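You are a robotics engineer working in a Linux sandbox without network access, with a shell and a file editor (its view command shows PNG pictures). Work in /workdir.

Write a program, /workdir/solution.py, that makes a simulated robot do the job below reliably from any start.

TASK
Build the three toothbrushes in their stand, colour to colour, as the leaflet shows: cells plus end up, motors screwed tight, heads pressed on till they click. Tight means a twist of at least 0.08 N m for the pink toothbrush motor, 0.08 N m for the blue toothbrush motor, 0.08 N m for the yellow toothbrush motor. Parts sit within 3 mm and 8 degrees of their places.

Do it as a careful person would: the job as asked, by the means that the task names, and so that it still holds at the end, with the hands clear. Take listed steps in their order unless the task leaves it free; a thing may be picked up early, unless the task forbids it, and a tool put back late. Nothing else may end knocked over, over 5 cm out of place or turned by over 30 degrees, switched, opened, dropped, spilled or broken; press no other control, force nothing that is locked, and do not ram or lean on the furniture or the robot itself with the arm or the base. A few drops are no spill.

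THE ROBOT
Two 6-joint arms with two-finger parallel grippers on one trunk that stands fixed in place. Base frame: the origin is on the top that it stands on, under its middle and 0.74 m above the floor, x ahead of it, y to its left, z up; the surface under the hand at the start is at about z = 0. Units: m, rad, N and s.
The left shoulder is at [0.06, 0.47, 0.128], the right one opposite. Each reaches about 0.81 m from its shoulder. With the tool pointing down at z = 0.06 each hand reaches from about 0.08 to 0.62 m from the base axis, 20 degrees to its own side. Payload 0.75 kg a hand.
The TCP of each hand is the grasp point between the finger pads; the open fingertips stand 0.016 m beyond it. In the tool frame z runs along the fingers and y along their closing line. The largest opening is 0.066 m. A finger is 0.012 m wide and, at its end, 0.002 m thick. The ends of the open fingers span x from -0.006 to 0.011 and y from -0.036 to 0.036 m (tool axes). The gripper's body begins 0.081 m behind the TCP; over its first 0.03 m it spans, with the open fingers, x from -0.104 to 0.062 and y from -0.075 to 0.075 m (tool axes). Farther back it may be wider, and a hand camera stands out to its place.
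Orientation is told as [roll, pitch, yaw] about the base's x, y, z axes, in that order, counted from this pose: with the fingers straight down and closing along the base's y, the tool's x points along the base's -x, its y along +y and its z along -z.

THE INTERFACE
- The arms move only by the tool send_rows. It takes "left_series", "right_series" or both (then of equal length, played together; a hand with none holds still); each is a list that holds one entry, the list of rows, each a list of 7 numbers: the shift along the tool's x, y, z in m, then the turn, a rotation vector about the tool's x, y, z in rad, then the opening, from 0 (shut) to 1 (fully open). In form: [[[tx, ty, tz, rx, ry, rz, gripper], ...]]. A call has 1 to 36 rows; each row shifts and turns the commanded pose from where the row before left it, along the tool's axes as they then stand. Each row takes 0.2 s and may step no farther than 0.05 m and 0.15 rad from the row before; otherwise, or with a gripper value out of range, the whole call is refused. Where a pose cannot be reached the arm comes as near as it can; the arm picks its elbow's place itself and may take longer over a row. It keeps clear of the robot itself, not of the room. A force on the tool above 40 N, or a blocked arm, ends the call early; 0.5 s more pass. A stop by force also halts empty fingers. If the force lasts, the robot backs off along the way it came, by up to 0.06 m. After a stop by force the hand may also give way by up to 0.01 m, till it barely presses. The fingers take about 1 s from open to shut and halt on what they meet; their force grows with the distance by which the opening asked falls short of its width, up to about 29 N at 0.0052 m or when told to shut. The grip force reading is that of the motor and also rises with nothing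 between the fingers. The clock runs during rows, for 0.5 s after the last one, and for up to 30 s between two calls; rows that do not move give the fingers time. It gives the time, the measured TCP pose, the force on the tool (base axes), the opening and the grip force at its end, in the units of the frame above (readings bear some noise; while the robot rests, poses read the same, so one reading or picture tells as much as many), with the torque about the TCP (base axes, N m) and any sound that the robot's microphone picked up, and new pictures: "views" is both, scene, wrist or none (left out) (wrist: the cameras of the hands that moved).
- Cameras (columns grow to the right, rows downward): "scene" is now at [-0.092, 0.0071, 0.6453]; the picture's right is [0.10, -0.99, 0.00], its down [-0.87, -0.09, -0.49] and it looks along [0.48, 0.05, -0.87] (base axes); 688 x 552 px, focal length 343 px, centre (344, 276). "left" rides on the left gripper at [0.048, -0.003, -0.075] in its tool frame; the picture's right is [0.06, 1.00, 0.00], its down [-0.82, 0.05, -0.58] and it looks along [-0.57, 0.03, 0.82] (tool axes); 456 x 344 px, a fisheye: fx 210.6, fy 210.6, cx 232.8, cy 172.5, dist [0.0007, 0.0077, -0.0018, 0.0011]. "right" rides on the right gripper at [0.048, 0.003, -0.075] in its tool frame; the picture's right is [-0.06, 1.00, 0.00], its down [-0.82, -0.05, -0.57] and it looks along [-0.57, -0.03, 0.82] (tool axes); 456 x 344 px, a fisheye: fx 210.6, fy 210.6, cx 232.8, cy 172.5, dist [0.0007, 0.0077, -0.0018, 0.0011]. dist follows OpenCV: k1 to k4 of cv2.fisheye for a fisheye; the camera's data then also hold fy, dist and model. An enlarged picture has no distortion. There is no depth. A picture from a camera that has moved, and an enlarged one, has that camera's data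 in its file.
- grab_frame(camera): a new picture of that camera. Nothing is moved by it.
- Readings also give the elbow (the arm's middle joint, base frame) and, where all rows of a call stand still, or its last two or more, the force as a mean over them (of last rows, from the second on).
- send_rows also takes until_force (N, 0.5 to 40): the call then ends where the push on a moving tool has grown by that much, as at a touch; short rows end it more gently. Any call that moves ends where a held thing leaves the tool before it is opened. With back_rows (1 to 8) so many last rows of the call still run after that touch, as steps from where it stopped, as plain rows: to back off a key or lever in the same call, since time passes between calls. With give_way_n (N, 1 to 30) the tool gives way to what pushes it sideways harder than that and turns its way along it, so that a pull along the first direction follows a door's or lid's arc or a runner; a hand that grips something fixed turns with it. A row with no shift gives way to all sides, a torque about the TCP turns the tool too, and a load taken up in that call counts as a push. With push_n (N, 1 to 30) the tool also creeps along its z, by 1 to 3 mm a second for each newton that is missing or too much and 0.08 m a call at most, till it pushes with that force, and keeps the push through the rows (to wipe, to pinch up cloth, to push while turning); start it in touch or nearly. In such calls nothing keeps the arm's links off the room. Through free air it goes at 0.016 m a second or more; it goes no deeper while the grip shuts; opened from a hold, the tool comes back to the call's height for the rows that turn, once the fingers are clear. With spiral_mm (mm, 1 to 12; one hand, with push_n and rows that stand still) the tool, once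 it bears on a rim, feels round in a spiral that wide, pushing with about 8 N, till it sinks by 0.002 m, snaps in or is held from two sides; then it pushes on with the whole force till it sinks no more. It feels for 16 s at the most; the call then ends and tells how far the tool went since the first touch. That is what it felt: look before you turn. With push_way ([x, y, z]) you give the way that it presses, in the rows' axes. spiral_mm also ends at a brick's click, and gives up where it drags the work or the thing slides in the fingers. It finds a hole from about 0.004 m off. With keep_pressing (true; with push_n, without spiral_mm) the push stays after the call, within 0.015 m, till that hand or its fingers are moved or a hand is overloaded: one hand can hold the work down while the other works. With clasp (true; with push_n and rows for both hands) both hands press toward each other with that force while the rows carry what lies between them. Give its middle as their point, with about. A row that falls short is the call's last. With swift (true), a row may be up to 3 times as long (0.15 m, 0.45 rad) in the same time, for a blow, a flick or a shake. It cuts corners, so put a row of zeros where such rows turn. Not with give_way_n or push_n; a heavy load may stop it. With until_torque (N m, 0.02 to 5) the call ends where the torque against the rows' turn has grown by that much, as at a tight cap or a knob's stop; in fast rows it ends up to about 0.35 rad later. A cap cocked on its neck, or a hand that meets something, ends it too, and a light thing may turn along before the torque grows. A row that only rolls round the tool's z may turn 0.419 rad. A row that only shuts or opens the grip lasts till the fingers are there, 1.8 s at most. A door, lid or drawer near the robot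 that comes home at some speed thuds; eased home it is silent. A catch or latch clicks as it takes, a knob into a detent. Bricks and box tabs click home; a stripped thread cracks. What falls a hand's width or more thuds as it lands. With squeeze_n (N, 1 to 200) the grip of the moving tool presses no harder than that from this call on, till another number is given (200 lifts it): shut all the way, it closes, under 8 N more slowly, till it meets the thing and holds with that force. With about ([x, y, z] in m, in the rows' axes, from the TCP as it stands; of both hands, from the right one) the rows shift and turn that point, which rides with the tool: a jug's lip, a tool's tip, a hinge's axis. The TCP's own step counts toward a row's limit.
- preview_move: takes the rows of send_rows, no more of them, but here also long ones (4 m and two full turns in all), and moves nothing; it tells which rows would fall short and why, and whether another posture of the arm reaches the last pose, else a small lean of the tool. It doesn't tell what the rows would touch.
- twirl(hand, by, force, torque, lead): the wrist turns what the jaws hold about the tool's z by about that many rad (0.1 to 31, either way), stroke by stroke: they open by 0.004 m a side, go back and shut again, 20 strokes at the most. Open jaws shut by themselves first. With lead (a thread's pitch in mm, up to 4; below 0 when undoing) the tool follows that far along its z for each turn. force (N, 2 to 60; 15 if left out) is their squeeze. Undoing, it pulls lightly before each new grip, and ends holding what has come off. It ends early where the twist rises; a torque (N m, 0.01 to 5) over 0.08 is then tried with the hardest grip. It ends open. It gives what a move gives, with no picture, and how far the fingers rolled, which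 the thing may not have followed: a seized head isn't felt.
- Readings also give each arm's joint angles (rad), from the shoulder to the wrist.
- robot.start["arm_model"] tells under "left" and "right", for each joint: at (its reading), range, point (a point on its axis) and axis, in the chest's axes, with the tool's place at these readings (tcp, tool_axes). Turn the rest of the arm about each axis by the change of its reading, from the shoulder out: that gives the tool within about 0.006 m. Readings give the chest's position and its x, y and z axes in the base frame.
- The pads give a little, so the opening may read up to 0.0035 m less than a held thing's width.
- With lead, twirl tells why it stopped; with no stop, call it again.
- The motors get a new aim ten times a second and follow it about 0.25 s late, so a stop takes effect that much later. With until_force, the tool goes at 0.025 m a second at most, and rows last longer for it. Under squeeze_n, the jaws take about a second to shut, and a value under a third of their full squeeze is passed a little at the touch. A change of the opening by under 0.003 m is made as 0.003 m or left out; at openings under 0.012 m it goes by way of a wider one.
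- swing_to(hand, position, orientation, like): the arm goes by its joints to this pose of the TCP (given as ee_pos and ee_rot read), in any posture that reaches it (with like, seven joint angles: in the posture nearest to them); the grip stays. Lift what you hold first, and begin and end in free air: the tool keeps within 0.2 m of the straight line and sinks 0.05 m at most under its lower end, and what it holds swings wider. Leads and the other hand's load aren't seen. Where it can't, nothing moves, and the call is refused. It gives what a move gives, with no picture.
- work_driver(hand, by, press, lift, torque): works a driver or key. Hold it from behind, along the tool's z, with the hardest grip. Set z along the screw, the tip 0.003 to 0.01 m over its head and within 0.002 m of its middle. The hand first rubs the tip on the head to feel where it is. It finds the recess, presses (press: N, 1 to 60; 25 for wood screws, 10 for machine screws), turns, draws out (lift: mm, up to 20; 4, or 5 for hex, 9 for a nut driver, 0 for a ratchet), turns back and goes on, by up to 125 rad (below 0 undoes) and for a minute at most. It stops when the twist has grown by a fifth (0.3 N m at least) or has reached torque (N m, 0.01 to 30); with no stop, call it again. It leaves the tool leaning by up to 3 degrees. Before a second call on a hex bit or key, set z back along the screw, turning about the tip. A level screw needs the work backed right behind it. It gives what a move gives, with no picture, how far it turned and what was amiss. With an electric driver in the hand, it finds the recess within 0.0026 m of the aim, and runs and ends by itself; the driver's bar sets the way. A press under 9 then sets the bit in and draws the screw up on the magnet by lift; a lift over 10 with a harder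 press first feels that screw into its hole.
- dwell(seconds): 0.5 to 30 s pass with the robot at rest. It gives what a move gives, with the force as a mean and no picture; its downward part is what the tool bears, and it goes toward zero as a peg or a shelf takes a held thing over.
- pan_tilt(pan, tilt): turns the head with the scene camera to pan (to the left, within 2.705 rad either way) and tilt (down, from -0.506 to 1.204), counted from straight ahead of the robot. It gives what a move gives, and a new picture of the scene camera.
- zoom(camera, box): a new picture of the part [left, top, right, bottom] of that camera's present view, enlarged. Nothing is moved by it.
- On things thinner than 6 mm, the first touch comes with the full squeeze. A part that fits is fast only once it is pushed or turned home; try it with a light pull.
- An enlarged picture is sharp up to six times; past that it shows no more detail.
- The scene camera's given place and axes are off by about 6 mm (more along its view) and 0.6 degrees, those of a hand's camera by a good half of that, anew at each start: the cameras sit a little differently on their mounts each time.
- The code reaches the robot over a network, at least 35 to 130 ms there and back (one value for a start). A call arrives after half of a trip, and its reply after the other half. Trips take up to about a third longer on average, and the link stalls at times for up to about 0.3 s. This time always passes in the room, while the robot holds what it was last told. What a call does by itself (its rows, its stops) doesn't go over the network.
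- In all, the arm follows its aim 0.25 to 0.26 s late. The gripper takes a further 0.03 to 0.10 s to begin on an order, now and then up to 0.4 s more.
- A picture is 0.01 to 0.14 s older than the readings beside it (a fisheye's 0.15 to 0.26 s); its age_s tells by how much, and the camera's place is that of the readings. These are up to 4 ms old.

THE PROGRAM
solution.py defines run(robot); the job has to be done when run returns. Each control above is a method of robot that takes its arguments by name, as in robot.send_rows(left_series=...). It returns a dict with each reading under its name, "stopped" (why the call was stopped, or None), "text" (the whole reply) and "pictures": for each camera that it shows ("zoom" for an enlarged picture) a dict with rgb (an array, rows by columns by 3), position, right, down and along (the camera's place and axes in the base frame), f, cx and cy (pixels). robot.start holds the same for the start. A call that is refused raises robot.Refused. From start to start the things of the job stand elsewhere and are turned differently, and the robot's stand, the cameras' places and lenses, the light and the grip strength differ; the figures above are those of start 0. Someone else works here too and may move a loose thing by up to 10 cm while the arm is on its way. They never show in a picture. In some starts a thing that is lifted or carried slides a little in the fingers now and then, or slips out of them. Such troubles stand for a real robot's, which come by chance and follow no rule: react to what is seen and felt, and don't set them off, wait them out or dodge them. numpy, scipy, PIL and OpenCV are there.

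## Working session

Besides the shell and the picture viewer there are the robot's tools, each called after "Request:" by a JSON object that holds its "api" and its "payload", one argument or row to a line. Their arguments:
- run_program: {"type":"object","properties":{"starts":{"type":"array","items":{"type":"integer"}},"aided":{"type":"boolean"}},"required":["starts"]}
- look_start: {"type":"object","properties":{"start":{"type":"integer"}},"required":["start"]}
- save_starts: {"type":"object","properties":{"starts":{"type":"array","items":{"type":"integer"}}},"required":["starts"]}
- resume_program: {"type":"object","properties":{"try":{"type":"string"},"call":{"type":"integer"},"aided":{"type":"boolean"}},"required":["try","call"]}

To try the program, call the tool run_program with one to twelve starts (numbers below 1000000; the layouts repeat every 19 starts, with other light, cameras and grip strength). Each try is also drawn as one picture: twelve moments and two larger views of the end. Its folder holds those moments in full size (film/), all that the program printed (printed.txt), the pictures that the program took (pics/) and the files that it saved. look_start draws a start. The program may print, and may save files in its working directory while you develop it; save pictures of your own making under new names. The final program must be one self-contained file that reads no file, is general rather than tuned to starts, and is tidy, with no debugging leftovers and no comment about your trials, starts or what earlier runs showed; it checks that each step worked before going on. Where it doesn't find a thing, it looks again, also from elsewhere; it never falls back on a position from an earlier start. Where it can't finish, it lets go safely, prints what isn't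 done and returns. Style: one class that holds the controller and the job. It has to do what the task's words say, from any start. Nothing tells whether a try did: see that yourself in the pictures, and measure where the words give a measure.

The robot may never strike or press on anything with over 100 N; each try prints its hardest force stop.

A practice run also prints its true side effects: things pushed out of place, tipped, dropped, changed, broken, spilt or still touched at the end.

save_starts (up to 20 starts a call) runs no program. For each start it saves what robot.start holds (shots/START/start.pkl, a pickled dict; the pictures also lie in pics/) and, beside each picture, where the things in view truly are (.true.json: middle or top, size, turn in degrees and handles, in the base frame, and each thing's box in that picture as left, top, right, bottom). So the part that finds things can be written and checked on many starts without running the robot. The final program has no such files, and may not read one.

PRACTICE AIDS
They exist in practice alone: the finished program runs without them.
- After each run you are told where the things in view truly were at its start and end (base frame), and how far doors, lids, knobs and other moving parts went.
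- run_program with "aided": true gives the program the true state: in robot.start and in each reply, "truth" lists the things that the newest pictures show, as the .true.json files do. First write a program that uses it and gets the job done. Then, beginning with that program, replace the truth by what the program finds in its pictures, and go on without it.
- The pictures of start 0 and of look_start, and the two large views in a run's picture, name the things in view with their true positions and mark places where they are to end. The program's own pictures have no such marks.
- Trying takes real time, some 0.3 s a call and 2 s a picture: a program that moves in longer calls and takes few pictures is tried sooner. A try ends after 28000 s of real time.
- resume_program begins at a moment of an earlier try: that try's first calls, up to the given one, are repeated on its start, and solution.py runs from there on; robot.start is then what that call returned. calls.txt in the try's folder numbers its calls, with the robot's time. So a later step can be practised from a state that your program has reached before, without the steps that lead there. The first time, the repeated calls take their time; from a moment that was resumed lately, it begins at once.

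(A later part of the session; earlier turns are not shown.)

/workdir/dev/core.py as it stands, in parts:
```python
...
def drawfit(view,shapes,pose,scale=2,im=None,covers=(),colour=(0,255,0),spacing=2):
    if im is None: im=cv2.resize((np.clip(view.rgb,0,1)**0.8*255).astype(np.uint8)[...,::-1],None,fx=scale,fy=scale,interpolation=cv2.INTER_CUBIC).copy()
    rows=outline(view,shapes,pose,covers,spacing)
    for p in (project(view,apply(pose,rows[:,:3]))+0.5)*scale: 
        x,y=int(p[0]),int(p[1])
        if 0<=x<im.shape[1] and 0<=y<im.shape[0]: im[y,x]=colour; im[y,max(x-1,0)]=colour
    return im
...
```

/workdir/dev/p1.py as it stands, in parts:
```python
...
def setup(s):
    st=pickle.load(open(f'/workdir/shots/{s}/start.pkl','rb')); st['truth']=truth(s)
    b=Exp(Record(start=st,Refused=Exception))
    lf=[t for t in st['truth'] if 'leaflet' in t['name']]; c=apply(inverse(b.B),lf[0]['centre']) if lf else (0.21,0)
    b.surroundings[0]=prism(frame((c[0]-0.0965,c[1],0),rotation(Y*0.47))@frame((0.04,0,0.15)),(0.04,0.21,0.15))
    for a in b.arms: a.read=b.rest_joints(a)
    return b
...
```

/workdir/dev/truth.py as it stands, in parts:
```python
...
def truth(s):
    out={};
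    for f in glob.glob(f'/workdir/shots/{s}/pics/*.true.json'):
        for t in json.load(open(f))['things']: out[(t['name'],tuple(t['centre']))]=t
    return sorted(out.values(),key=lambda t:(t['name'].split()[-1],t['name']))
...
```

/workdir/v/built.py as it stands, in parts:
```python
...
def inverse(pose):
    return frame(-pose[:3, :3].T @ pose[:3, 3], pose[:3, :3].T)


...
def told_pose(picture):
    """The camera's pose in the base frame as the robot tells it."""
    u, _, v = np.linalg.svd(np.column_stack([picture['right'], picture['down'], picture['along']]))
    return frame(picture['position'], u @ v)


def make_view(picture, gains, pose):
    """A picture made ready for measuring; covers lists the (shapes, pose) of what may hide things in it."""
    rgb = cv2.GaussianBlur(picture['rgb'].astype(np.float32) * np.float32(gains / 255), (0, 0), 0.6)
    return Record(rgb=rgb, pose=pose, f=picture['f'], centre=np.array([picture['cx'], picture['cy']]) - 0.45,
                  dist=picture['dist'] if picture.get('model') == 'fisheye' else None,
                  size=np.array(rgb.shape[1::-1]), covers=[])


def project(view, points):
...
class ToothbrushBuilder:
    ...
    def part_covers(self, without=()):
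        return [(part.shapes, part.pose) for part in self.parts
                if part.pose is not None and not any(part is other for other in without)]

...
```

```bash
cd /workdir && for f in exp2 exp3 exp4 exp5 p1 p2 p3 lib truth; do echo "=== $f"; cat dev/$f.py; done
```

```text
=== exp2
import sys; sys.path.insert(0,'/workdir/dev')
from exp1 import *
class F(E):
    def put(s,plan,entry,on=None,force=8,spiral=3):
        arm=plan.arm; p=arm.load.part; goal=plan.goal.copy(); goal[2,3]=max(entry,0.107*(p.kind=='motor'))+0.012
        assert s.travel(arm,joints_for(arm,goal@inverse(arm.load.pose)),still=2)
        views=s.look(arm,np.vstack([corners(p,tool_pose(arm)@arm.load.pose),goal[:3,3]-0.025*Z])); s.measure_load(arm,views)
        if on is not None:
            for v in views: v.covers=v.covers+[(p.shapes,tool_pose(arm)@arm.load.pose)]
            s.refit(on,views,[.0005,.0005,.0003,.008,.008,1e-4]); top=apply(on.pose,on.form.length*Z); goal[:2,3]=top[:2]
        for dz in (0.013*(p.kind=='motor')+0.007,0.003):
            goal[2,3]=entry+dz; s.slide(arm,goal@inverse(arm.load.pose)); s.trace('  fix',d=offset(tool_pose(arm)@arm.load.pose,goal)*1000)
        s.push(arm,goal,force,spiral)
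        s.measure_load(arm,s.look(arm,corners(p,tool_pose(arm)@arm.load.pose)))
    def push(s,arm,goal,force,spiral,n=3):
        r=s.send(arm,[[0.]*6+[arm.grip]]*n,push_n=force,push_way=(tool_pose(arm)[:3,:3].T@-Z).tolist(),**({'spiral_mm':spiral} if spiral else {})); arm.aim=None
        P=tool_pose(arm)@arm.load.pose
        s.trace('pushed',z=P[2,3]*1000,d=offset(P,goal)*1000,F=np.array(r[arm.name+'_contact_force']),op=arm.opening*1000,x=s.extra(r))
    def release(s,plan):
        arm=plan.arm; p=arm.load.part; p.pose=tool_pose(arm)@arm.load.pose
        s.set_grip(arm,plan.width+0.008); arm.load=None; s.trace('opened',d=offset(tool_pose(arm)@inverse(plan.grasp),p.pose)*1000)
        s.slide(arm,tool_pose(arm)@frame(-plan.backoff*Z)); s.align_aim(arm); s.robot.dwell(seconds=0.5)
        s.refit(p,s.look(arm,corners(p,p.pose)),[.001,.001,.006,.02,.02,0.05 if p.kind in('handle','head') else 1e-4]); s.trace('truth',t=s.tr(p.name))
    def screw(s,m):
        arm=s.arms[1]; G=min((m.pose@grasp_pose(m.form,0.028,t,0) for t in ALL_ROUND),key=lambda T:abs(joints_for(arm,T)[5]))
        arm.grip=0.036/FULL_OPENING; assert s.travel(arm,joints_for(arm,G@frame((PAD_X,0,-0.07))),still=2)
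        s.refit(m,s.look(arm,corners(m,m.pose)),[.0005,.0005,.002,.02,.02,1e-4])
        G=frame(apply(m.pose,0.028*Z),turn_onto(G[:3,2],-Z)@G[:3,:3])@frame(-0.009*Z); s.slide(arm,G); s.settle(arm,G,tries=2); s.trace('at',d=offset(tool_pose(arm),G)*1000,q=arm.read)
        for k in range(3):
            r=s.note(s.robot.twirl(hand=arm.name,by=6.3,force=15,torque=0.1,lead=2)); arm.aim=None; arm.grip=arm.opening/FULL_OPENING
            s.trace('twirled',d=offset(tool_pose(arm),G)*1000,op=arm.opening*1000,x=s.extra(r),T=np.array(r[arm.name+'_ft_torque'])*1000); s.trace('truth',t=s.tr(m.name))
        s.slide(arm,tool_pose(arm)@frame(-0.07*Z)); s.align_aim(arm); s.robot.dwell(seconds=0.5)
        s.refit(m,s.look(arm,corners(m,m.pose)),[.001,.001,.006,.02,.02,1e-4])
    def grips(s):
        arm=s.arms[0]; p=s.part('pink handle')
        for ang in (0,15,30,45,-15,90,75,7,-7):
            G=min((p.pose@grasp_pose(p.form,0.05,np.radians(ang)+t,0) for t in HALF_TURNS),key=lambda T:abs(joints_for(arm,T)[5]))
            arm.grip=0.04/FULL_OPENING; assert s.travel(arm,joints_for(arm,G@frame(-0.045*Z)),still=2); g=inverse(p.pose)@G
            s.refit(p,s.look(arm,corners(p,p.pose)),[.002,.002,.0003,.004,.004,0.2]); G=p.pose@g
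            s.slide(arm,G); s.settle(arm,G,within=0.0008,tries=2); o=[]
            for sq in (3,200): s.set_grip(arm,0,squeeze_n=sq); s.note(s.robot.dwell(seconds=0.6)); o.append(arm.opening*1000)
            arm.load=Record(part=p,pose=inverse(tool_pose(arm))@p.pose); s.slide(arm,shifted(G,0.006*Z),still=2)
            s.trace('GRIP',ang=ang,o=np.array(o)); s.measure_load(arm,s.look(arm,corners(p,p.pose)))
            s.slide(arm,G); p.pose=tool_pose(arm)@arm.load.pose; p.pose=frame([*p.pose[:2,3],0.014],turn_onto(p.pose[:3,2],Z)@p.pose[:3,:3]); arm.load=None
            s.set_grip(arm,0.04); s.slide(arm,G@frame(-0.045*Z))
    def go(s):
        for arm in s.arms: s.align_aim(arm); s.calibrate_eye(arm)
        for arm in s.arms:
            s.follow(arm,[swing(true_joints(arm),s.rest_joints(arm))],still=2); s.look(arm)
        if abs(s.part('pink handle').pose[1,3]-0.207)<0.002: return s.grips()
        FORMS['cell'].grips=[(0.044,0.014,ALL_ROUND)]; FORMS['handle'].grips=[(0.05,0.024,np.radians(np.arange(15,360,30)))]
        h=s.part('yellow handle'); plan=s.plan(h,0.026); s.take(h,plan); s.put(plan,0.05); s.release(plan)
        c=min([p for p in s.parts if p.kind=='cell' and p.pose is not None],key=lambda p:abs(p.pose[1,3]))
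        plan=s.plan(c,0.062); s.take(c,plan); s.put(plan,0.096,h,6); s.release(plan)
        m=s.part('yellow motor'); plan=s.plan(m,0.092); s.take(m,plan); s.put(plan,0.096,h,8); s.release(plan); s.screw(m)
        r=s.part('yellow ring'); plan=s.plan(r,0.149); s.take(r,plan); s.put(plan,m.pose[2,3]+0.082,m,4); s.release(plan)
        d=s.part('yellow head'); plan=s.plan(d,0.157); s.take(d,plan); s.put(plan,m.pose[2,3]+0.082,m,25); s.release(plan)
def run(robot):
    F(robot).go()
=== exp3
import sys; sys.path.insert(0,'/workdir/dev')
from exp2 import *
class G(F):
    def T(s,r,name): return [((apply(inverse(s.B),t['centre'])*1000).round().tolist(),t['yaw'],t['tilt'],t['foot_top_z']) for t in r.get('truth',[]) if t['name'].startswith('yellow') and t['name'].endswith(name)]
    def go(s):
        arm=s.arms[1]; s.set_grip(arm,0.066); s.robot.dwell(seconds=1); s.align_aim(arm); s.robot.dwell(seconds=0.5); s.calibrate_eye(arm)
        s.follow(arm,[raised(arm,true_joints(arm),0.06)]); s.follow(arm,[swing(true_joints(arm),s.rest_joints(arm))],still=2); s.look(arm); s.look(arm)
        m=s.part('yellow motor'); d=s.part('yellow head'); ring=s.part('yellow ring'); rp=ring.pose; ring.pose=None
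        FORMS['head'].grips=[(0.012,0.014,ALL_ROUND)]
        plan=plan_transfer(arm,d,frame((0,-0.062,0.157)),d.form.turns,0.04,s.obstacles(arm,[d])); s.trace('PLAN',lean=plan.lean,cost=plan.cost,g=plan.grasp[:3,0])
        s.take(d,plan); goal=plan.goal.copy(); goal[2,3]=0.182
        assert s.travel(arm,joints_for(arm,goal@inverse(arm.load.pose)),still=2)
        views=s.look(arm,np.vstack([corners(d,tool_pose(arm)@arm.load.pose),goal[:3,3]-0.025*Z])); s.measure_load(arm,views)
        for v in views: v.covers=v.covers+[(d.shapes,tool_pose(arm)@arm.load.pose)]
        s.refit(m,views,[.0005,.0005,.0003,.008,.008,1e-4]); goal[:2,3]=apply(m.pose,m.form.length*Z)[:2]
        def show(w,r):
            g=s.robot.grab_frame(camera='scene'); P=tool_pose(arm)@arm.load.pose
            s.trace(w,z=P[2,3]*1000,d=offset(P,goal)*1000,F=np.array(r['right_contact_force']),x=s.extra(r),h=s.T(g,'head'),m=s.T(g,'motor'))
        goal[2,3]=0.173
        for k in range(8):
            r=s.slide(arm,goal@inverse(arm.load.pose)); e=offset(tool_pose(arm)@arm.load.pose,goal); s.trace('fix',d=e*1000)
            if norm(e[:2])<0.0005: break
        show('over',r); T0=tool_pose(arm)
        for z in (0.170,0.167,0.164,0.160):
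            goal[2,3]=z; T=goal@inverse(arm.load.pose); r=s.descend(arm,T,T0); T0=T; show('down',r)
        s.measure_load(arm,s.look(arm,corners(d,tool_pose(arm)@arm.load.pose)))
        for f in (5,10,15,20,25,30):
            r=s.send(arm,[[0.]*6+[arm.grip]]*5,push_n=f,push_way=(tool_pose(arm)[:3,:3].T@-Z).tolist()); arm.aim=None; show(f'push{f}',r)
            if 'click' in r['text']: break
        print(r['text'])
        s.measure_load(arm,s.look(arm,corners(d,tool_pose(arm)@arm.load.pose))); s.release(plan)
def run(robot):
    G(robot).go()
=== exp4
import sys; sys.path.insert(0,'/workdir/dev')
from exp3 import *
class H(G):
    def aimto(s,arm,aim,n=1,**kw):
        rows=[]
        for a in np.linspace(arm.aim,aim,n+1)[1:]:
            rows.append([*offset(inverse(links(arm,arm.aim).tool)@links(arm,a).tool,np.eye(4)).tolist(),arm.grip]); arm.aim=a
        return s.send(arm,rows,**kw)
    def go(s):
        arm=s.arms[1]; s.set_grip(arm,0.066); s.robot.dwell(seconds=1); s.align_aim(arm); s.robot.dwell(seconds=0.5); s.calibrate_eye(arm)
        s.follow(arm,[raised(arm,true_joints(arm),0.06)]); s.follow(arm,[swing(true_joints(arm),s.rest_joints(arm))],still=2); s.look(arm); s.look(arm)
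        m=s.part('yellow motor'); d=s.part('yellow head'); ring=s.part('yellow ring'); rp=ring.pose; ring.pose=None
        FORMS['head'].grips=[(0.012,0.014,ALL_ROUND)]
        plan=plan_transfer(arm,d,frame((0,-0.062,0.157)),d.form.turns,0.04,s.obstacles(arm,[d])); s.trace('PLAN',lean=plan.lean,cost=plan.cost,g=plan.grasp[:3,0])
        s.take(d,plan); goal=plan.goal.copy(); goal[2,3]=0.20
        assert s.travel(arm,joints_for(arm,goal@inverse(arm.load.pose)),still=2)
        q=true_joints(arm); q2=q.copy(); q2[4]-=1.5; q2[5]=0; q2[1]-=0.2
        s.follow(arm,[swing(q,q2)],still=2)
        for cam in('scene','left'):
            p=s.robot.grab_frame(camera=cam)['pictures'][cam]; v=make_view(p,np.ones(3),inverse(s.B)@told_pose(p)); c=project(v,(tool_pose(arm)@arm.load.pose)[:3,3]); h=60 if cam=='scene' else 40
            try: s.robot.zoom(camera=cam,box=[int(c[0]-h),int(c[1]-h),int(c[0]+h),int(c[1]+h)])
            except Exception as e: s.trace('nozoom',c=c)
        s.follow(arm,[swing(q2,q)],still=2); s.align_aim(arm); s.trace('ramp start')
        D=[]
        for j in range(6):
            n,st=((12,.003) if j==1 else (12,.002) if j==2 else (12,.001))
            for sg in [1]*n+[-1]*(n+3):
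                r=s.aimto(arm,arm.aim+np.eye(6)[j]*sg*st); D.append((j,arm.aim,arm.read,np.array(r['right_joint angles'])[JOINTS],r['right_ee_pos'],r['right_ee_rot']))
        pickle.dump(D,open('D.pkl','wb'))
def run(robot):
    H(robot).go()
=== exp5
import sys; sys.path.insert(0,'/workdir/dev')
from exp4 import *
from itertools import combinations
class I(H):
    def jac(s,arm,point):
        q=true_joints(arm); P=tool_pose(arm,q+np.eye(7,6)*1e-5)@np.append(point,1); return P[6,:3],(P[:6,:3]-P[6,:3]).T/1e-5
    def jog(s,arm,dq,**kw):
        way=np.where(dq!=0,np.sign(dq),arm.way); aim=arm.aim+dq+JOINT_PLAY*(way-arm.way); arm.way=way
        return s.aimto(arm,aim,int(np.ceil(abs(aim-arm.aim).max()/0.02)),**kw)
    def line_up(s,arm,point,target):
        log=[]
        for k in range(12):
            at,J=s.jac(arm,point); drift=J[:2,1]/J[2,1]; miss=(target-at)[:2]-drift*(target-at)[2]; log.append(norm(miss)*1000)
            if norm(miss)<0.00025+0.00004*k: break
            E=J[:2]-np.outer(drift,J[2]); best=None
            for js in [*combinations((0,2,3,4,5),1),*combinations((0,2,3,4,5),2)]:
                js=list(js); A=np.vstack([E[:,js],0.03*np.eye(len(js)),0.2*J[2:,js]]); b=np.concatenate([miss,np.zeros(len(js)+1)]); x=np.linalg.lstsq(A,b,rcond=None)[0]
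                c=np.sum((A@x-b)**2)+np.sum((0.0012*J[:,js])**2)
                if best is None or c<best[0]: best=(c,js,x)
            dq=np.zeros(6); dq[best[1]]=best[2]; s.jog(arm,dq)
        s.trace('   lined',log=np.array(log),h=(at-target)[2]*1000)
    def sink(s,arm,point,z):
        at,J=s.jac(arm,point); return s.jog(arm,np.eye(6)[1]*(z-at[2])/J[2,1])
    def go(s):
        arm=s.arms[1]; s.set_grip(arm,0.066); s.robot.dwell(seconds=1); s.align_aim(arm); s.robot.dwell(seconds=0.5); s.calibrate_eye(arm)
        s.follow(arm,[raised(arm,true_joints(arm),0.06)]); s.follow(arm,[swing(true_joints(arm),s.rest_joints(arm))],still=2); s.look(arm); s.look(arm)
        m=s.part('yellow motor'); d=s.part('yellow head'); ring=s.part('yellow ring'); rp=ring.pose; ring.pose=None
        FORMS['head'].grips=[(0.012,0.014,ALL_ROUND)]
        plan=plan_transfer(arm,d,frame((0,-0.062,0.157)),d.form.turns,0.04,s.obstacles(arm,[d])); s.trace('PLAN',lean=plan.lean,cost=plan.cost,g=plan.grasp[:3,0])
        s.take(d,plan); goal=plan.goal.copy(); goal[2,3]=0.182
        assert s.travel(arm,joints_for(arm,goal@inverse(arm.load.pose)),still=2)
        def measure():
            views=s.look(arm,np.vstack([apply(tool_pose(arm)@arm.load.pose,[(0,0,0.03)]),[(0,-0.062,0.135)]])); s.measure_load(arm,views)
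            for v in views: v.covers=v.covers+[(d.shapes,tool_pose(arm)@arm.load.pose)]
            s.refit(m,views,[.0005,.0005,.0003,.008,.008,1e-4]); return apply(m.pose,m.form.length*Z)
        top=measure(); goal[:2,3]=top[:2]
        for off in [(0,0),(1,0),(-1,0),(0,1),(0,-1),(0,0),(2,0),(-2,0),(0,2),(0,-2),(.7,.7),(-.7,.7),(.7,-.7),(-.7,-.7),(0,0)]:
            pt=arm.load.pose[:3,3]; goal[2,3]=0.178; s.slide(arm,goal@inverse(arm.load.pose)); s.sink(arm,pt,0.174)
            top=measure(); pt=arm.load.pose[:3,3]; tg=top+np.array([*off,0])/1000; s.line_up(arm,pt,tg)
            out=[]
            for z in (0.1705,0.1685,0.166):
                r=s.sink(arm,pt,z); out.append((apply(tool_pose(arm),pt)-top)*1000)
            g=s.robot.grab_frame(camera='scene')
            s.trace('TRY',off=off,p=np.array(out).ravel(),F=np.array(r['right_contact_force']),h=s.T(g,'head'),m=s.T(g,'motor'))
            if off==(0,0) and out[-1][2]<-2.5 and s.npic>25: break
            arm.droop[1]=-0.0031*links(arm,arm.read).loads[0]; s.slide(arm,shifted(tool_pose(arm),(0.180-apply(tool_pose(arm),pt)[2])*Z))
def run(robot):
    I(robot).go()
=== p1
from exp import *
import pickle,os,json
os.chdir('/workdir/v')
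from truth import truth
def setup(s):
    st=pickle.load(open(f'/workdir/shots/{s}/start.pkl','rb')); st['truth']=truth(s)
    b=Exp(Record(start=st,Refused=Exception))
    lf=[t for t in st['truth'] if 'leaflet' in t['name']]; c=apply(inverse(b.B),lf[0]['centre']) if lf else (0.21,0)
    b.surroundings[0]=prism(frame((c[0]-0.0965,c[1],0),rotation(Y*0.47))@frame((0.04,0,0.15)),(0.04,0.21,0.15))
    for a in b.arms: a.read=b.rest_joints(a)
    return b
if __name__=='__main__':
  for s in map(int,sys.argv[1:]):
    b=setup(s); out=[]; t0=time.time()
    for kind in FORMS:
        todo=list(POCKET_Y)
        while todo:
            P=[plan_move(b.arms,p,c,lambda a:b.obstacles(a,[p])) for c in todo for p in b.parts if p.kind==kind and p.pocket is None and p.pose is not None and p.colour in(c,PURPLE)]
            if not P: out.append('MISSING'); break
            m,*rest=min(P,key=lambda r:r[0].cost); p=m.part; c=m.pocket; d=None
            def txt(m): return f"{m.arm.name[0].upper()}{np.degrees(np.arccos(-m.grasp[2,2])):.0f}:{m.cost:.1f}"
            tag=COLOUR_NAMES[c][0]+kind[:2]+'='
            if m.cost>2.5: d=plan_detour(b.arms,p,*rest,min(m.cost,12))
            if d:
                tag+=f"[{m.cost:.1f}]{txt(d)}@{(d.goal[:2,3]*1000).round().astype(int)}{'lie' if d.goal[2,2]<0.5 else ''}>"; p.pose=d.goal; m=plan_move(b.arms,p,c,lambda a:b.obstacles(a,[p]))[0]
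            out.append(tag+(txt(m) if np.isfinite(m.cost) else 'NONE')); p.pose=m.goal; p.pocket=c; todo.remove(c)
            if kind=='motor': p.pose[2,3]=SCREWED_SEAT
            if kind=='cell': p.pose[2,3]=0.057
            if kind=='ring': p.pose[2,3]=0.148
    print(s,f'{time.time()-t0:.0f}s',*out,flush=True)
=== p2
from p1 import *
for s in range(19):
    b=setup(s); T={}
    hard=[p for p in b.parts if p.pose is not None and (p.pose[2,2]<0.5 or p.kind=='ring' and p.pose[0,3]>0.04)]
    P0={id(p):p.pose for p in hard}
    for stage in (None,'handle','cell','motor'):
        if stage:
            for p,c in zip([p for p in b.parts if p.kind==stage],POCKET_Y): p.pose=seat_pose(p,c)
        for p in hard:
            if stage and list(FORMS).index(stage)>list(FORMS).index(p.kind): continue
            c=[rate_grasps(a,p,P0[id(p)],b.obstacles(a,[p])) for a in b.arms]; i=np.argmin([x.min() for x in c]); w=np.unravel_index(c[i].argmin(),c[i].shape)
            T.setdefault(id(p),[]).append(f'{"LR"[i]}{abs(np.degrees(LEANS[w[0]%len(LEANS)])):.0f}:{c[i].min():.1f}' if np.isfinite(c[i].min()) else '--')
    for p in hard:
        if any(t=='--' or float(t.split(':')[1])>1.5 for t in T[id(p)]): print(s,p.name,(P0[id(p)]@[0,0,p.form.length/2,1])[:3]*1000,round(np.degrees(np.arctan2(*P0[id(p)][1::-1,2]))),*T[id(p)])
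=== p3
from p1 import *
def why(s,name):
    b=setup(s); p=b.part(name); G=all_grasps(p.kind); T=(p.pose@G.poses).reshape(-1,4,4)
    for q in b.parts:
        if list(FORMS).index(q.kind)<list(FORMS).index(p.kind): q.pose=None
    for a in b.arms:
        O=b.obstacles(a,[p]); J=joints_for(a,T); ok=np.flatnonzero((slack(a,J)>0)&(T[:,2,2]<0.1)&(abs(T[:,2,1])<.72))
        if not len(ok): continue
        P,R=arm_balls(a,J[ok],hand_balls(p.form.width+SPARE_OPENING)); g=gaps(P,R,O); g[:,:18]+=0.002
        for i in np.argsort(-g.min(1))[:3]:
            k=g[i].argmin(); per=[gaps(P[i,k:k+1],R[k],[o])[0] for o in O]; o=O[np.argmin(per)]; w,t=divmod(ok[i],24)
            print('   ',s,name,a.name,'grip',w//len(LEANS),'lean',round(np.degrees(LEANS[w%len(LEANS)])),'z',T[ok[i],:3,2],'gap',round(g[i].min()*1000,1),'ball',k,P[i,k]*1000,'obst',o.centre*1000)

for a in sys.argv[1:]:
    k,n=a.split(':'); why(int(k),n)
=== lib
import numpy as np, time, pickle
from scipy.spatial.transform import Rotation as Rot
np.set_printoptions(precision=4,suppress=True,linewidth=200)
R0=np.diag([-1.,1,-1])
def pose(r,h):
    T=np.eye(4); T[:3,3]=r[h+'_ee_pos']; T[:3,:3]=Rot.from_euler('xyz',r[h+'_ee_rot']).as_matrix()@R0
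    return T
def mk(p,yaw=0,tilt=0,side=0):
    T=np.eye(4); T[:3,3]=p
    T[:3,:3]=Rot.from_euler('ZYX',[yaw,tilt,side],degrees=True).as_matrix()@R0
    return T
class Logger:
    def __init__(s,robot):
        s._r=robot; s.start=robot.start; s.Refused=robot.Refused; s._f=open('log.pkl','wb'); s._n=0; s._t0=time.time(); s._p=0
        s._dump('start',{},robot.start)
    def _dump(s,name,kw,r):
        d={k:v for k,v in r.items() if k!='pictures'}
        d['pictures']={c:{k:v for k,v in p.items() if k!='rgb'} for c,p in r.get('pictures',{}).items()}
        if d['pictures']:
            d['pic']=s._p; s._p+=1
        pickle.dump((s._n,name,kw,d,time.time()-s._t0),s._f); s._f.flush()
    def __getattr__(s,name):
        f=getattr(s._r,name)
        def g(**kw):
            s._n+=1
            r=f(**kw); s._dump(name,kw,r); return r
        return g
def load(run):
    out=[]
    with open(run+'/log.pkl','rb') as f:
        while True:
            try: out.append(pickle.load(f))
            except Exception: break
    return out
class Bot:
    def __init__(s,robot):
        s.r=Logger(robot); s.last=robot.start
        s.cmd={h:pose(s.last,h) for h in('left','right')}; s.grip={'left':1,'right':1}
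    def rows(s,h,T,n=None):
        A=s.cmd[h]; d=T[:3,3]-A[:3,3]; w=Rot.from_matrix(A[:3,:3].T@T[:3,:3]).as_rotvec()
        m=int(max(1,np.ceil(np.linalg.norm(d)/0.045),np.ceil(np.linalg.norm(w)/0.145)))
        if n is None: return m
        out=[]
        for i in range(n):
            R=A[:3,:3]@Rot.from_rotvec(w*i/n).as_matrix()
            out.append([*map(float,R.T@d/n),*map(float,w/n),float(s.grip[h])])
        s.cmd[h]=T.copy()
        return out
    def move(s,n=None,kw={},**goal):
        n=n or max(s.rows(h,T) for h,T in goal.items())
        s.last=s.r.send_rows(**{h+'_series':[s.rows(h,T,n)] for h,T in goal.items()},**kw)
        return s.last
=== truth
import json,glob,numpy as np
def truth(s):
    out={};
    for f in glob.glob(f'/workdir/shots/{s}/pics/*.true.json'):
        for t in json.load(open(f))['things']: out[(t['name'],tuple(t['centre']))]=t
    return sorted(out.values(),key=lambda t:(t['name'].split()[-1],t['name']))
if __name__=='__main__':
  for s in range(19):
    T=truth(s); hd=[t for t in T if 'pink bristled' in t['name']]
    if not hd: print(s,'?'); continue
    o=np.array(hd[0]['centre'])+[0.002,0.191,-0.052]
    print(s,o[:2].round(3),' '.join(f"{t['name'][0]}{t['name'].split()[-1][0].upper()}({(t['centre'][0]-o[0])*1000:.0f},{(t['centre'][1]-o[1])*1000:.0f},{t['centre'][2]*1000:.0f}"+(f";{t['yaw']:.0f}/{t['tilt']})" if t['tilt'] else ')') for t in T if t['name'].split()[-1] in('handle','motor','cell','ring')))
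```

View /workdir/start0/pics/000_scene.png

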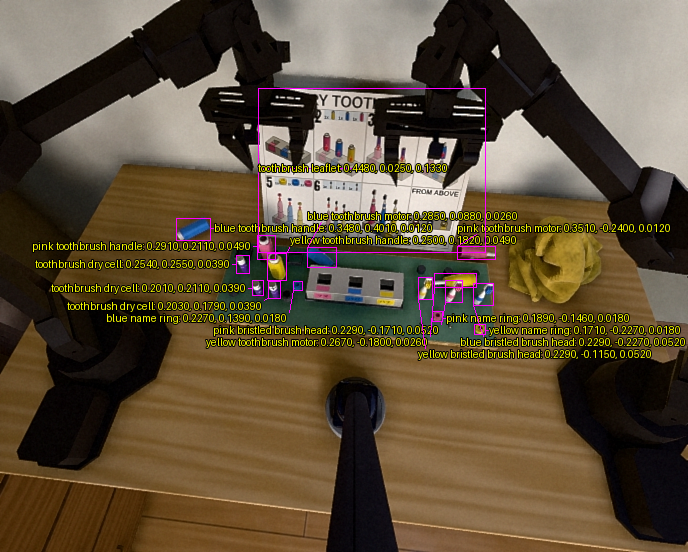

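```bash
cd /workdir && ls runs runs/016_start17/pics && python3 dev/truth.py | cut -c1-260 | head -150
```

```text
runs:
002_start15
003_start0
004_start0
005_start0
006_start0
006_start15
006_start2
007_start0
007_start1
007_start12
007_start15
007_start7
008_start0
008_start12
008_start15
009_start15
009_start2
010_start12
010_start15
011_start15
011_start2
011_start6
012_start2
013_start2
014_start2
015_start2
016_start17

runs/016_start17/pics:
000_left.json
000_left.png
000_right.json
000_right.png
000_scene.json
000_scene.png
0 [0.231 0.02 ] tC(-28,159,39) tC(-30,191,39) tC(23,235,39) bH(117,381,12;-138/90) pH(60,191,49) yH(19,162,49) bM(54,68,26;148/90) pM(120,-260,12;32/99) yM(36,-200,26;-168/90) bR(-4,119,18) pR(-42,-166,18) yR(-60,-247,18)
1 [0.181 0.07 ] tC(-125,36,7;-89/90) tC(-8,198,39) tC(-18,310,7;1/90) bH(146,245,35) pH(60,191,49) yH(59,78,49) bM(70,-93,27;-151/90) pM(80,-292,21;-137/77) yM(84,-42,27;-144/90) bR(-48,-224,18) pR(-89,-78,18) yR(105,-238,4)
2 [ 0.181 -0.03 ] tC(-67,-26,39) tC(-91,195,39) tC(-79,288,25) bH(125,286,35) pH(14,186,49) yH(63,-42,49) bM(73,-111,27;150/90) pM(97,-251,27;49/90) yM(60,-191,55) bR(38,-232,18) pR(-65,99,18) yR(56,-306,4;118/180)
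3 [0.231 0.02 ] tC(-81,-57,39) tC(8,202,39) tC(-54,279,39) bH(147,269,35) pH(74,92,49) yH(58,35,49) bM(76,-27,27;84/90) pM(-49,-211,27;-130/90) yM(85,-162,27;-133/90) bR(6,-286,8;4/90) pR(-94,-168,18) yR(-68,-266,18)
4 [ 0.181 -0.03 ] tC(-78,60,39) tC(37,257,39) tC(-83,292,25) bH(124,283,35) pH(60,191,49) yH(75,-1,49) bM(60,-135,55) pM(-143,-242,12;38/99) yM(74,-209,27;-149/90) bR(-89,-191,18) pR(-90,-52,18) yR(-38,-215,18)
5 [ 0.181 -0.03 ] tC(-92,-84,39) tC(5,196,39) tC(-67,261,39) bH(160,258,35) pH(62,85,49) yH(60,135,49) bM(32,-139,26;172/90) pM(-85,-185,27;-159/90) yM(60,-191,55) bR(-105,-240,4) pR(-123,-93,4) yR(-64,-227,18)
6 [ 0.181 -0.03 ] tC(-54,36,39) tC(-104,199,25) tC(-13,278,39) bH(117,243,35) pH(22,207,49) yH(27,124,49) bM(49,-36,27;167/90) pM(60,-247,55) yM(33,-188,26;147/90) bR(-108,-194,4) pR(-109,16,8;-98/90) yR(-115,-246,4;146/180)
7 [0.181 0.02 ] tC(-92,118,39) tC(-7,220,39) tC(-108,242,25) bH(117,324,35) pH(60,191,49) yH(60,135,49) bM(73,-75,27;145/90) pM(48,-273,26;165/99) yM(58,-164,27;-111/90) bR(-56,-260,18) pR(-82,-157,18) yR(112,-258,4;-25/180)
8 [ 0.181 -0.03 ] tC(-121,-128,7;-84/90) tC(6,166,39) tC(-51,292,25) bH(131,252,35) pH(15,212,49) yH(64,4,49) bM(60,-135,55) pM(70,-307,12;-96/99) yM(60,-191,55) bR(-9,-278,18) pR(-146,-172,4) yR(-107,-237,8;-90/90)
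9 [0.181 0.02 ] tC(-63,146,39) tC(-102,203,25) tC(-100,292,25) bH(144,268,12;78/90) pH(19,138,49) yH(64,2,49) bM(70,-99,27;-171/90) pM(88,-239,25;124/98) yM(60,-191,55) bR(62,-291,4) pR(-150,-168,4) yR(-91,-226,18)
10 [ 0.181 -0.03 ] tC(-57,158,39) tC(-30,191,39) tC(-8,233,39) bH(128,273,35) pH(60,191,49) yH(60,40,49) bM(57,-25,27;-128/90) pM(-163,-220,12;18/99) yM(66,-97,27;-153/90) bR(-3,-294,4) pR(-126,140,4) yR(-88,-270,18)
11 [ 0.181 -0.03 ] tC(-124,-12,7;-83/90) tC(-30,191,39) tC(-1,258,39) bH(66,335,12;-1/90) pH(66,56,49) yH(22,200,49) bM(83,-23,27;-89/90) pM(60,-247,55) yM(60,-191,55) bR(122,-268,4;-71/180) pR(-160,-168,4) yR(-25,-289,4)
12 [ 0.181 -0.03 ] tC(-75,-154,39) tC(-69,197,39) tC(-37,309,7;0/90) bH(120,244,35) pH(19,201,49) yH(81,-91,49) bM(73,-10,26;171/90) pM(67,-297,20;-115/111) yM(73,-175,26;-127/90) bR(-60,-191,18) pR(-109,-110,4) yR(-117,-237,4;-151/180)
13 [0.231 0.02 ] tC(-54,113,39) tC(-23,209,39) tC(-122,236,7;87/90) bH(134,298,35) pH(82,87,49) yH(13,178,49) bM(34,-179,26;-179/90) pM(76,-275,26;76/90) yM(82,-83,26;-144/90) bR(-38,-211,18) pR(-83,11,18) yR(-3,-292,4)
14 [ 0.181 -0.03 ] tC(-83,92,39) tC(3,170,39) tC(-84,203,39) bH(83,365,12;162/90) pH(67,18,49) yH(81,163,49) bM(60,-135,55) pM(150,-282,12;168/99) yM(82,-183,27;-102/90) bR(-12,-294,4) pR(-69,127,18) yR(-91,-239,18)
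15 [0.281 0.07 ] tC(-60,12,39) tC(-94,206,39) tC(-109,257,25) bH(158,294,12;87/90) pH(60,191,49) yH(75,-30,49) bM(60,-135,55) pM(74,-262,26;157/90) yM(60,-191,55) bR(-36,-196,18) pR(-55,139,18) yR(-94,-273,18)
16 [ 0.181 -0.03 ] tC(-81,3,39) tC(-42,218,39) tC(-93,238,39) bH(72,325,35) pH(63,55,49) yH(31,133,49) bM(68,-83,26;4/90) pM(178,-236,13;-177/90) yM(60,-191,55) bR(-60,-191,18) pR(-65,123,18) yR(-38,-255,18)
17 [ 0.181 -0.03 ] tC(-58,34,39) tC(-2,161,39) tC(-44,216,39) bH(109,289,35) pH(65,87,49) yH(23,216,49) bM(60,-43,27;146/90) pM(90,-300,11;-118/98) yM(64,-113,26;-108/90) bR(-84,-206,18) pR(-157,-154,4) yR(109,-266,8;-83/90)
18 [ 0.181 -0.03 ] tC(-59,109,39) tC(-93,235,39) tC(-103,281,25) bH(89,261,49) pH(65,54,49) yH(27,177,49) bM(74,-59,27;-131/90) pM(62,-298,15;-126/85) yM(60,-191,55) bR(61,-227,18) pR(-134,-94,4) yR(-108,-185,4)
```

```bash
cd /workdir && python3 - <<'E'
import sys,json; sys.path.insert(0,'dev')
from truth import truth
for s,n in((0,'pink toothbrush motor'),(0,'blue toothbrush handle'),(3,'blue name ring'),(1,'toothbrush dry cell')):
    for t in truth(s):
        if t['name']==n: print(s,t)
E
cat > dev/o1.py <<'E'
from p1 import *
ims=[]
for s in map(int,sys.argv[1:]):
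    b=setup(s); p=b.robot.start['pictures']['scene']; v=make_view(p,b.gains['scene'],inverse(b.B)@told_pose(p))
    r=fit([v],BOARD,np.eye(4),np.diag([.01]*3+[.02]*3)**2,(12,8,4,2),b.part_covers()); v.pose=inverse(r.pose)@v.pose
    im=None
    for q in b.parts:
        if q.pose is not None: im=drawfit(v,q.shapes,q.pose,5,im,spacing=1)
    c=project(v,np.zeros(3))*5; x0=int(max(c[0]-900,0)); y0=int(max(c[1]-330,0)); ims.append(cv2.resize(im[y0:y0+600,x0:x0+1800],(1800,600)))
cv2.imwrite('/workdir/v/o1.jpg',np.vstack(ims))
E
python3 dev/o1.py 0 3
```

```text
0 {'name': 'pink toothbrush motor', 'centre': [0.351, -0.24, 0.012], 'size': [0.025, 0.025, 0.082], 'yaw': 32.0, 'tilt': 99, 'foot_top_z': [-0.01, 0.033], 'box': [39, 101, 63, 119]}
0 {'name': 'blue toothbrush handle', 'centre': [0.348, 0.401, 0.012], 'size': [0.026, 0.023, 0.07], 'yaw': -138.0, 'tilt': 90, 'foot_top_z': [-0.001, 0.024], 'box': [343, 92, 383, 131]}
3 {'name': 'blue name ring', 'centre': [0.237, -0.266, 0.008], 'size': [0.018, 0.018, 0.008], 'yaw': 4.0, 'tilt': 90, 'foot_top_z': [-0.003, 0.02], 'box': [4, 63, 11, 74]}
1 {'name': 'toothbrush dry cell', 'centre': [0.056, 0.106, 0.007], 'size': [0.014, 0.014, 0.05], 'yaw': -89.0, 'tilt': 90, 'foot_top_z': [-0.002, 0.015], 'box': [107, -52, 119, -45]}
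1 {'name': 'toothbrush dry cell', 'centre': [0.173, 0.268, 0.039], 'size': [0.014, 0.014, 0.05], 'yaw': 22.0, 'tilt': 0, 'foot_top_z': [0.014, 0.064], 'box': [192, -28, 211, -7]}
1 {'name': 'toothbrush dry cell', 'centre': [0.163, 0.38, 0.007], 'size': [0.014, 0.014, 0.05], 'yaw': 1.0, 'tilt': 90, 'foot_top_z': [-0.002, 0.015], 'box': [262, -16, 298, -2]}
```

View /workdir/v/o1.jpg

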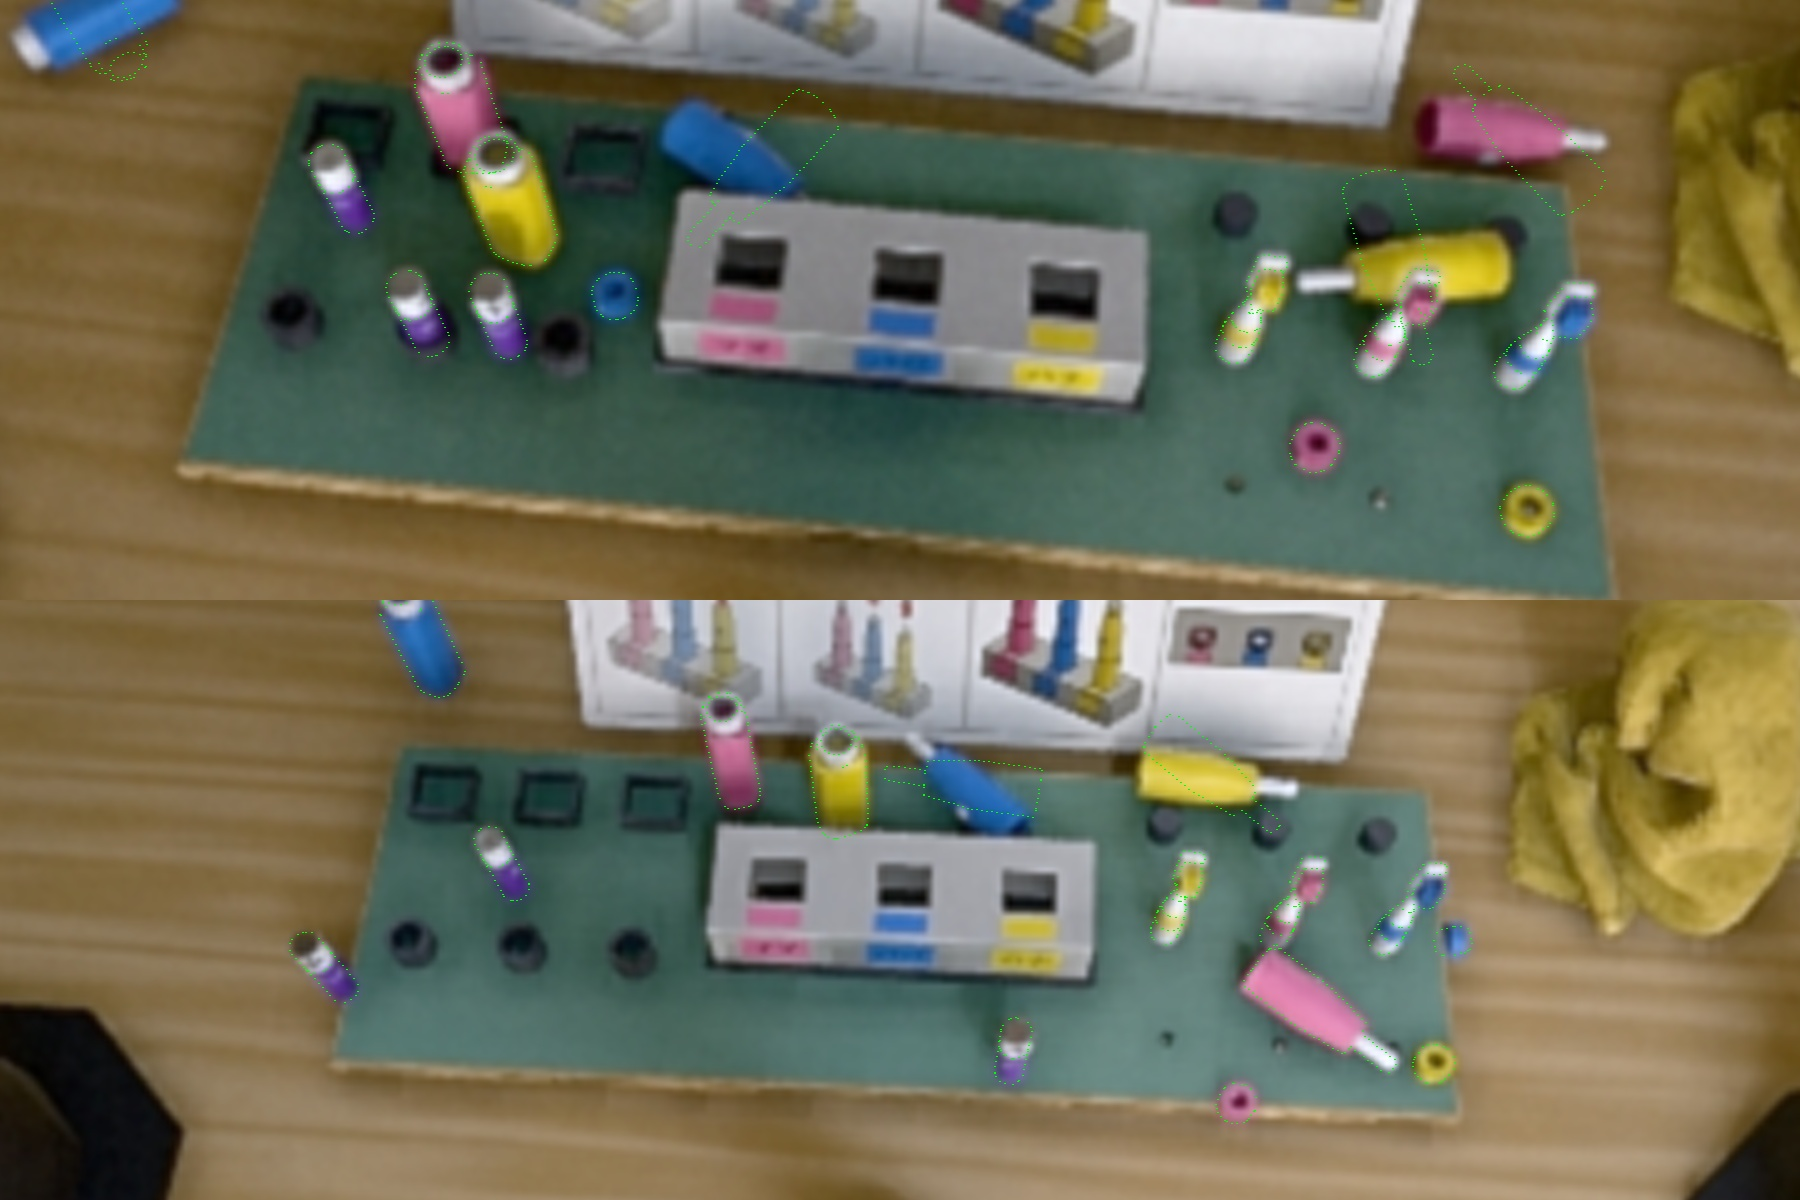

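```bash
cd /workdir
ls runs/011_start2/pics | head -20; cat dev/sheet.py; cat dev/exp1.py; cat runs/011_start2/pics/000_scene.json; python3 -c "
from PIL import Image;import glob
for f in sorted(glob.glob('/workdir/runs/011_start2/pics/*.png'))[:12]: print(f,Image.open(f).size)"
```

```text
000_left.json
000_left.png
000_right.json
000_right.png
000_scene.json
000_scene.png
002_left.json
002_left.png
003_zoom.json
003_zoom.png
005_right.json
005_right.png
006_zoom.json
006_zoom.png
008_left.json
008_left.png
011_right.json
011_right.png
013_right.json
013_right.png
import cv2,sys,numpy as np,os
def sheet(files,out,cols=4,w=456,h=344):
    ims=[]
    for f in files:
        im=cv2.imread(f) if isinstance(f,str) else f
        s=min(w/im.shape[1],h/im.shape[0])
        im=cv2.resize(im,None,fx=s,fy=s,interpolation=cv2.INTER_AREA if s<1 else cv2.INTER_CUBIC)
        c=np.zeros((h,w,3),np.uint8); c[:im.shape[0],:im.shape[1]]=im[:h,:w]
        if isinstance(f,str): cv2.putText(c,os.path.basename(f)[:-4],(3,14),0,0.5,(0,255,255),1)
        ims.append(c)
    while len(ims)%cols: ims.append(np.zeros((h,w,3),np.uint8))
    cv2.imwrite(out,np.vstack([np.hstack(ims[i:i+cols]) for i in range(0,len(ims),cols)]))
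if __name__=='__main__':
    sheet(sys.argv[5:],sys.argv[1],int(sys.argv[2]),int(sys.argv[3]),int(sys.argv[4]))
import sys; sys.path.insert(0,'/workdir/dev')
from exp import *
def corners(p,pose): return apply(pose,np.vstack([s.points for s in p.shapes]))
class E(Exp):
    def tr(s,name):
        r=s.robot.grab_frame(camera='scene')
        return [(apply(inverse(s.B),t['centre'])*1000).round().tolist()+[t['yaw'],t['tilt']] for t in r['truth'] if t['name'].split()[-1]==name.split()[-1] and (name[0]=='d' or t['name'][0]==name[0]) and abs(t['centre'][0]-s.B[0,3])<0.02 and abs(t['centre'][1]-s.B[1,3])<0.08]
    def refit(s,p,views,sd):
        f=fit(views,p.shapes,p.pose,np.diag(sd)**2,(16,8,4,3,2),[(BOARD,np.eye(4))]+s.part_covers([p]),4)
        s.trace('refit',views,p.shapes,f.pose,part=p.name,share=f.share,d=offset(f.pose,p.pose)*1000,at=f.pose[:3,3]*1000)
        if f.share>0.35: p.pose=f.pose
    def take(s,p,plan):
        arm=plan.arm; back=frame(-plan.backoff*Z)
        arm.grip=(plan.width+0.013)/FULL_OPENING
        assert s.travel(arm,joints_for(arm,p.pose@plan.grasp@back),still=2)
        views=s.look(arm,corners(p,p.pose)); s.refit(p,views,[.004,.004,.0003,.004,.004,0.05 if p.kind in('handle','head') else 1e-4])
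        G=p.pose@plan.grasp
        s.slide(arm,G@back); s.slide(arm,G@frame(-0.004*Z)); s.trace('near',d=offset(tool_pose(arm),G@frame(-0.004*Z))*1000)
        s.slide(arm,G); s.trace('at',d=offset(tool_pose(arm),G)*1000)
        s.settle(arm,G,within=0.0008); s.trace('settled',d=offset(tool_pose(arm),G)*1000)
        r=s.set_grip(arm,0); s.trace('shut',op=arm.opening*1000,f=r[arm.name+'_gripper_force'],d=offset(tool_pose(arm),G)*1000)
        arm.load=Record(part=p,pose=inverse(tool_pose(arm))@p.pose); p.pose=None
        s.slide(arm,shifted(tool_pose(arm),0.03*Z)); s.trace('lifted',op=arm.opening*1000)
    def put(s,plan,entry,on=None,depth=0.05):
        arm=plan.arm; p=arm.load.part; goal=plan.goal.copy(); goal[2,3]=entry+0.012
        assert s.travel(arm,joints_for(arm,goal@inverse(arm.load.pose)),still=2)
        for k in range(2):
            views=s.look(arm,np.vstack([corners(p,tool_pose(arm)@arm.load.pose),goal[:3,3]-0.025*Z])); s.measure_load(arm,views)
            if on is not None:
                for v in views: v.covers=v.covers+[(p.shapes,tool_pose(arm)@arm.load.pose)]
                s.refit(on,views,[.0005,.0005,.0003,.008,.008,1e-4]); top=apply(on.pose,on.form.length*Z); goal[:2,3]=top[:2]
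            s.trace('hover',d=offset(tool_pose(arm)@arm.load.pose,goal)*1000)
            goal[2,3]=entry+0.004; T=goal@inverse(arm.load.pose)
            for j in range(4):
                s.slide(arm,T); d=offset(tool_pose(arm)@arm.load.pose,goal); s.trace('  fix',d=d*1000)
                if norm(d[:2])<0.0004: break
        for j in range(int(depth/0.004)):
            goal[2,3]-=0.004; 
            r=s.descend(arm,goal@inverse(arm.load.pose),T); T=goal@inverse(arm.load.pose)
            d=offset(tool_pose(arm)@arm.load.pose,goal); s.trace('  down',z=(goal[2,3]+d[2])*1000,d=d*1000,F=np.array(r[arm.name+'_contact_force']),snd=r.get('sound'))
            if d[2]>0.005 or r['stopped']: break
        s.measure_load(arm,s.look(arm,corners(p,tool_pose(arm)@arm.load.pose)))
    def descend(s,arm,T,T0):
        read=arm.read; arm.read=read_joints(arm,joints_for(arm,T0)); rows=s.rows_along(arm,joints_for(arm,T)[None],0.01); arm.read=read
        return s.send(arm,rows)
    def release(s,plan):
        arm=plan.arm; p=arm.load.part; p.pose=tool_pose(arm)@arm.load.pose
        s.slide(arm,tool_pose(arm),touching=True)
        s.set_grip(arm,plan.width+0.008); arm.load=None
        s.slide(arm,tool_pose(arm)@frame(-plan.backoff*Z),still=2)
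        s.refit(p,s.look(arm,corners(p,p.pose)),[.001,.001,.006,.02,.02,0.05 if p.kind in('handle','head') else 1e-4]); s.trace('truth',t=s.tr(p.name))
    def plan(s,p,z):
        P=[plan_transfer(a,p,frame((0,-0.062,z)),p.form.turns,0.04,s.obstacles(a,[p])) for a in s.arms]; P=[x for x in P if x]
        if not P: return None
        plan=min(P,key=lambda x:x.cost); s.trace('PLAN',part=p.name,arm=plan.arm.name,lean=np.degrees(plan.lean),cost=plan.cost)
        for a in s.arms:
            if a is not plan.arm and abs(true_joints(a)-s.rest_joints(a)).max()>0.1: assert s.travel(a,s.rest_joints(a))
        return plan
    def go(s):
        for arm in s.arms: s.align_aim(arm); s.calibrate_eye(arm)
        for arm in s.arms:
            s.follow(arm,[swing(true_joints(arm),s.rest_joints(arm))],still=2); s.look(arm)
        h=s.part('yellow handle'); plan=s.plan(h,0.02); s.take(h,plan); s.put(plan,0.05); s.release(plan)
        c=min([p for p in s.parts if p.kind=='cell' and p.pose is not None],key=lambda p:abs(p.pose[1,3])); top=h.pose[2,3]+0.07
        plan=s.plan(c,top-0.03); s.take(c,plan); s.put(plan,top,h,0.036); s.release(plan)
        m=s.part('yellow motor'); plan=s.plan(m,top); s.take(m,plan); s.put(plan,max(top,c.pose[2,3]+0.05),h,0.04); s.release(plan)
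def run(robot):
    E(robot).go()
{"position": [-0.3839, 0.474, 0.9166], "right": [-0.6031, -0.7977, 0.0], "down": [-0.5743, 0.4342, -0.694], "along": [0.5536, -0.4186, -0.7199], "f": 758.3, "cx": 344.0, "cy": 276.0, "age_s": 0.111}/workdir/runs/011_start2/pics/000_left.png (456, 344)
/workdir/runs/011_start2/pics/000_right.png (456, 344)
/workdir/runs/011_start2/pics/000_scene.png (688, 552)
/workdir/runs/011_start2/pics/002_left.png (456, 344)
/workdir/runs/011_start2/pics/003_zoom.png (456, 456)
/workdir/runs/011_start2/pics/005_right.png (456, 344)
/workdir/runs/011_start2/pics/006_zoom.png (456, 456)
/workdir/runs/011_start2/pics/008_left.png (456, 344)
/workdir/runs/011_start2/pics/011_right.png (456, 344)
/workdir/runs/011_start2/pics/013_right.png (456, 344)
/workdir/runs/011_start2/pics/014_zoom.png (456, 456)
/workdir/runs/011_start2/pics/025_right.png (456, 344)
```

```bash
cd /workdir && P=runs/011_start2/pics; python3 dev/sheet.py v/s.jpg 3 520 400 $P/000_scene.png $P/008_left.png $P/011_right.png $P/013_right.png shots/7/pics/000_scene.png shots/10/pics/000_scene.png; for k in 2 7 10 16 18; do cat shots/$k/pics/000_scene.json; echo; done
```

```text
{"position": [-0.3839, 0.474, 0.9166], "right": [-0.6031, -0.7977, 0.0], "down": [-0.5743, 0.4342, -0.694], "along": [0.5536, -0.4186, -0.7199], "f": 758.3, "cx": 344.0, "cy": 276.0, "age_s": 0.111}
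{"position": [-0.4065, 0.5665, 0.8514], "right": [-0.6814, -0.7319, 0.0], "down": [-0.4907, 0.4568, -0.742], "along": [0.5431, -0.5056, -0.6704], "f": 758.3, "cx": 344.0, "cy": 276.0, "age_s": 0.033}
{"position": [-0.2694, 0.6862, 0.7052], "right": [-0.9071, -0.4208, 0.0], "down": [-0.236, 0.5088, -0.8279], "along": [0.3484, -0.751, -0.5609], "f": 758.3, "cx": 344.0, "cy": 276.0, "age_s": 0.095}
{"position": [-0.6866, 0.2595, 0.8149], "right": [-0.2955, -0.9553, 0.0], "down": [-0.5556, 0.1719, -0.8135], "along": [0.7771, -0.2404, -0.5816], "f": 758.3, "cx": 344.0, "cy": 276.0, "age_s": 0.016}
{"position": [-0.3743, 0.5268, 0.7112], "right": [-0.7322, -0.6811, 0.0], "down": [-0.4147, 0.4458, -0.7933], "along": [0.5403, -0.5809, -0.6088], "f": 751.3, "cx": 344.0, "cy": 276.0, "age_s": 0.03}
```

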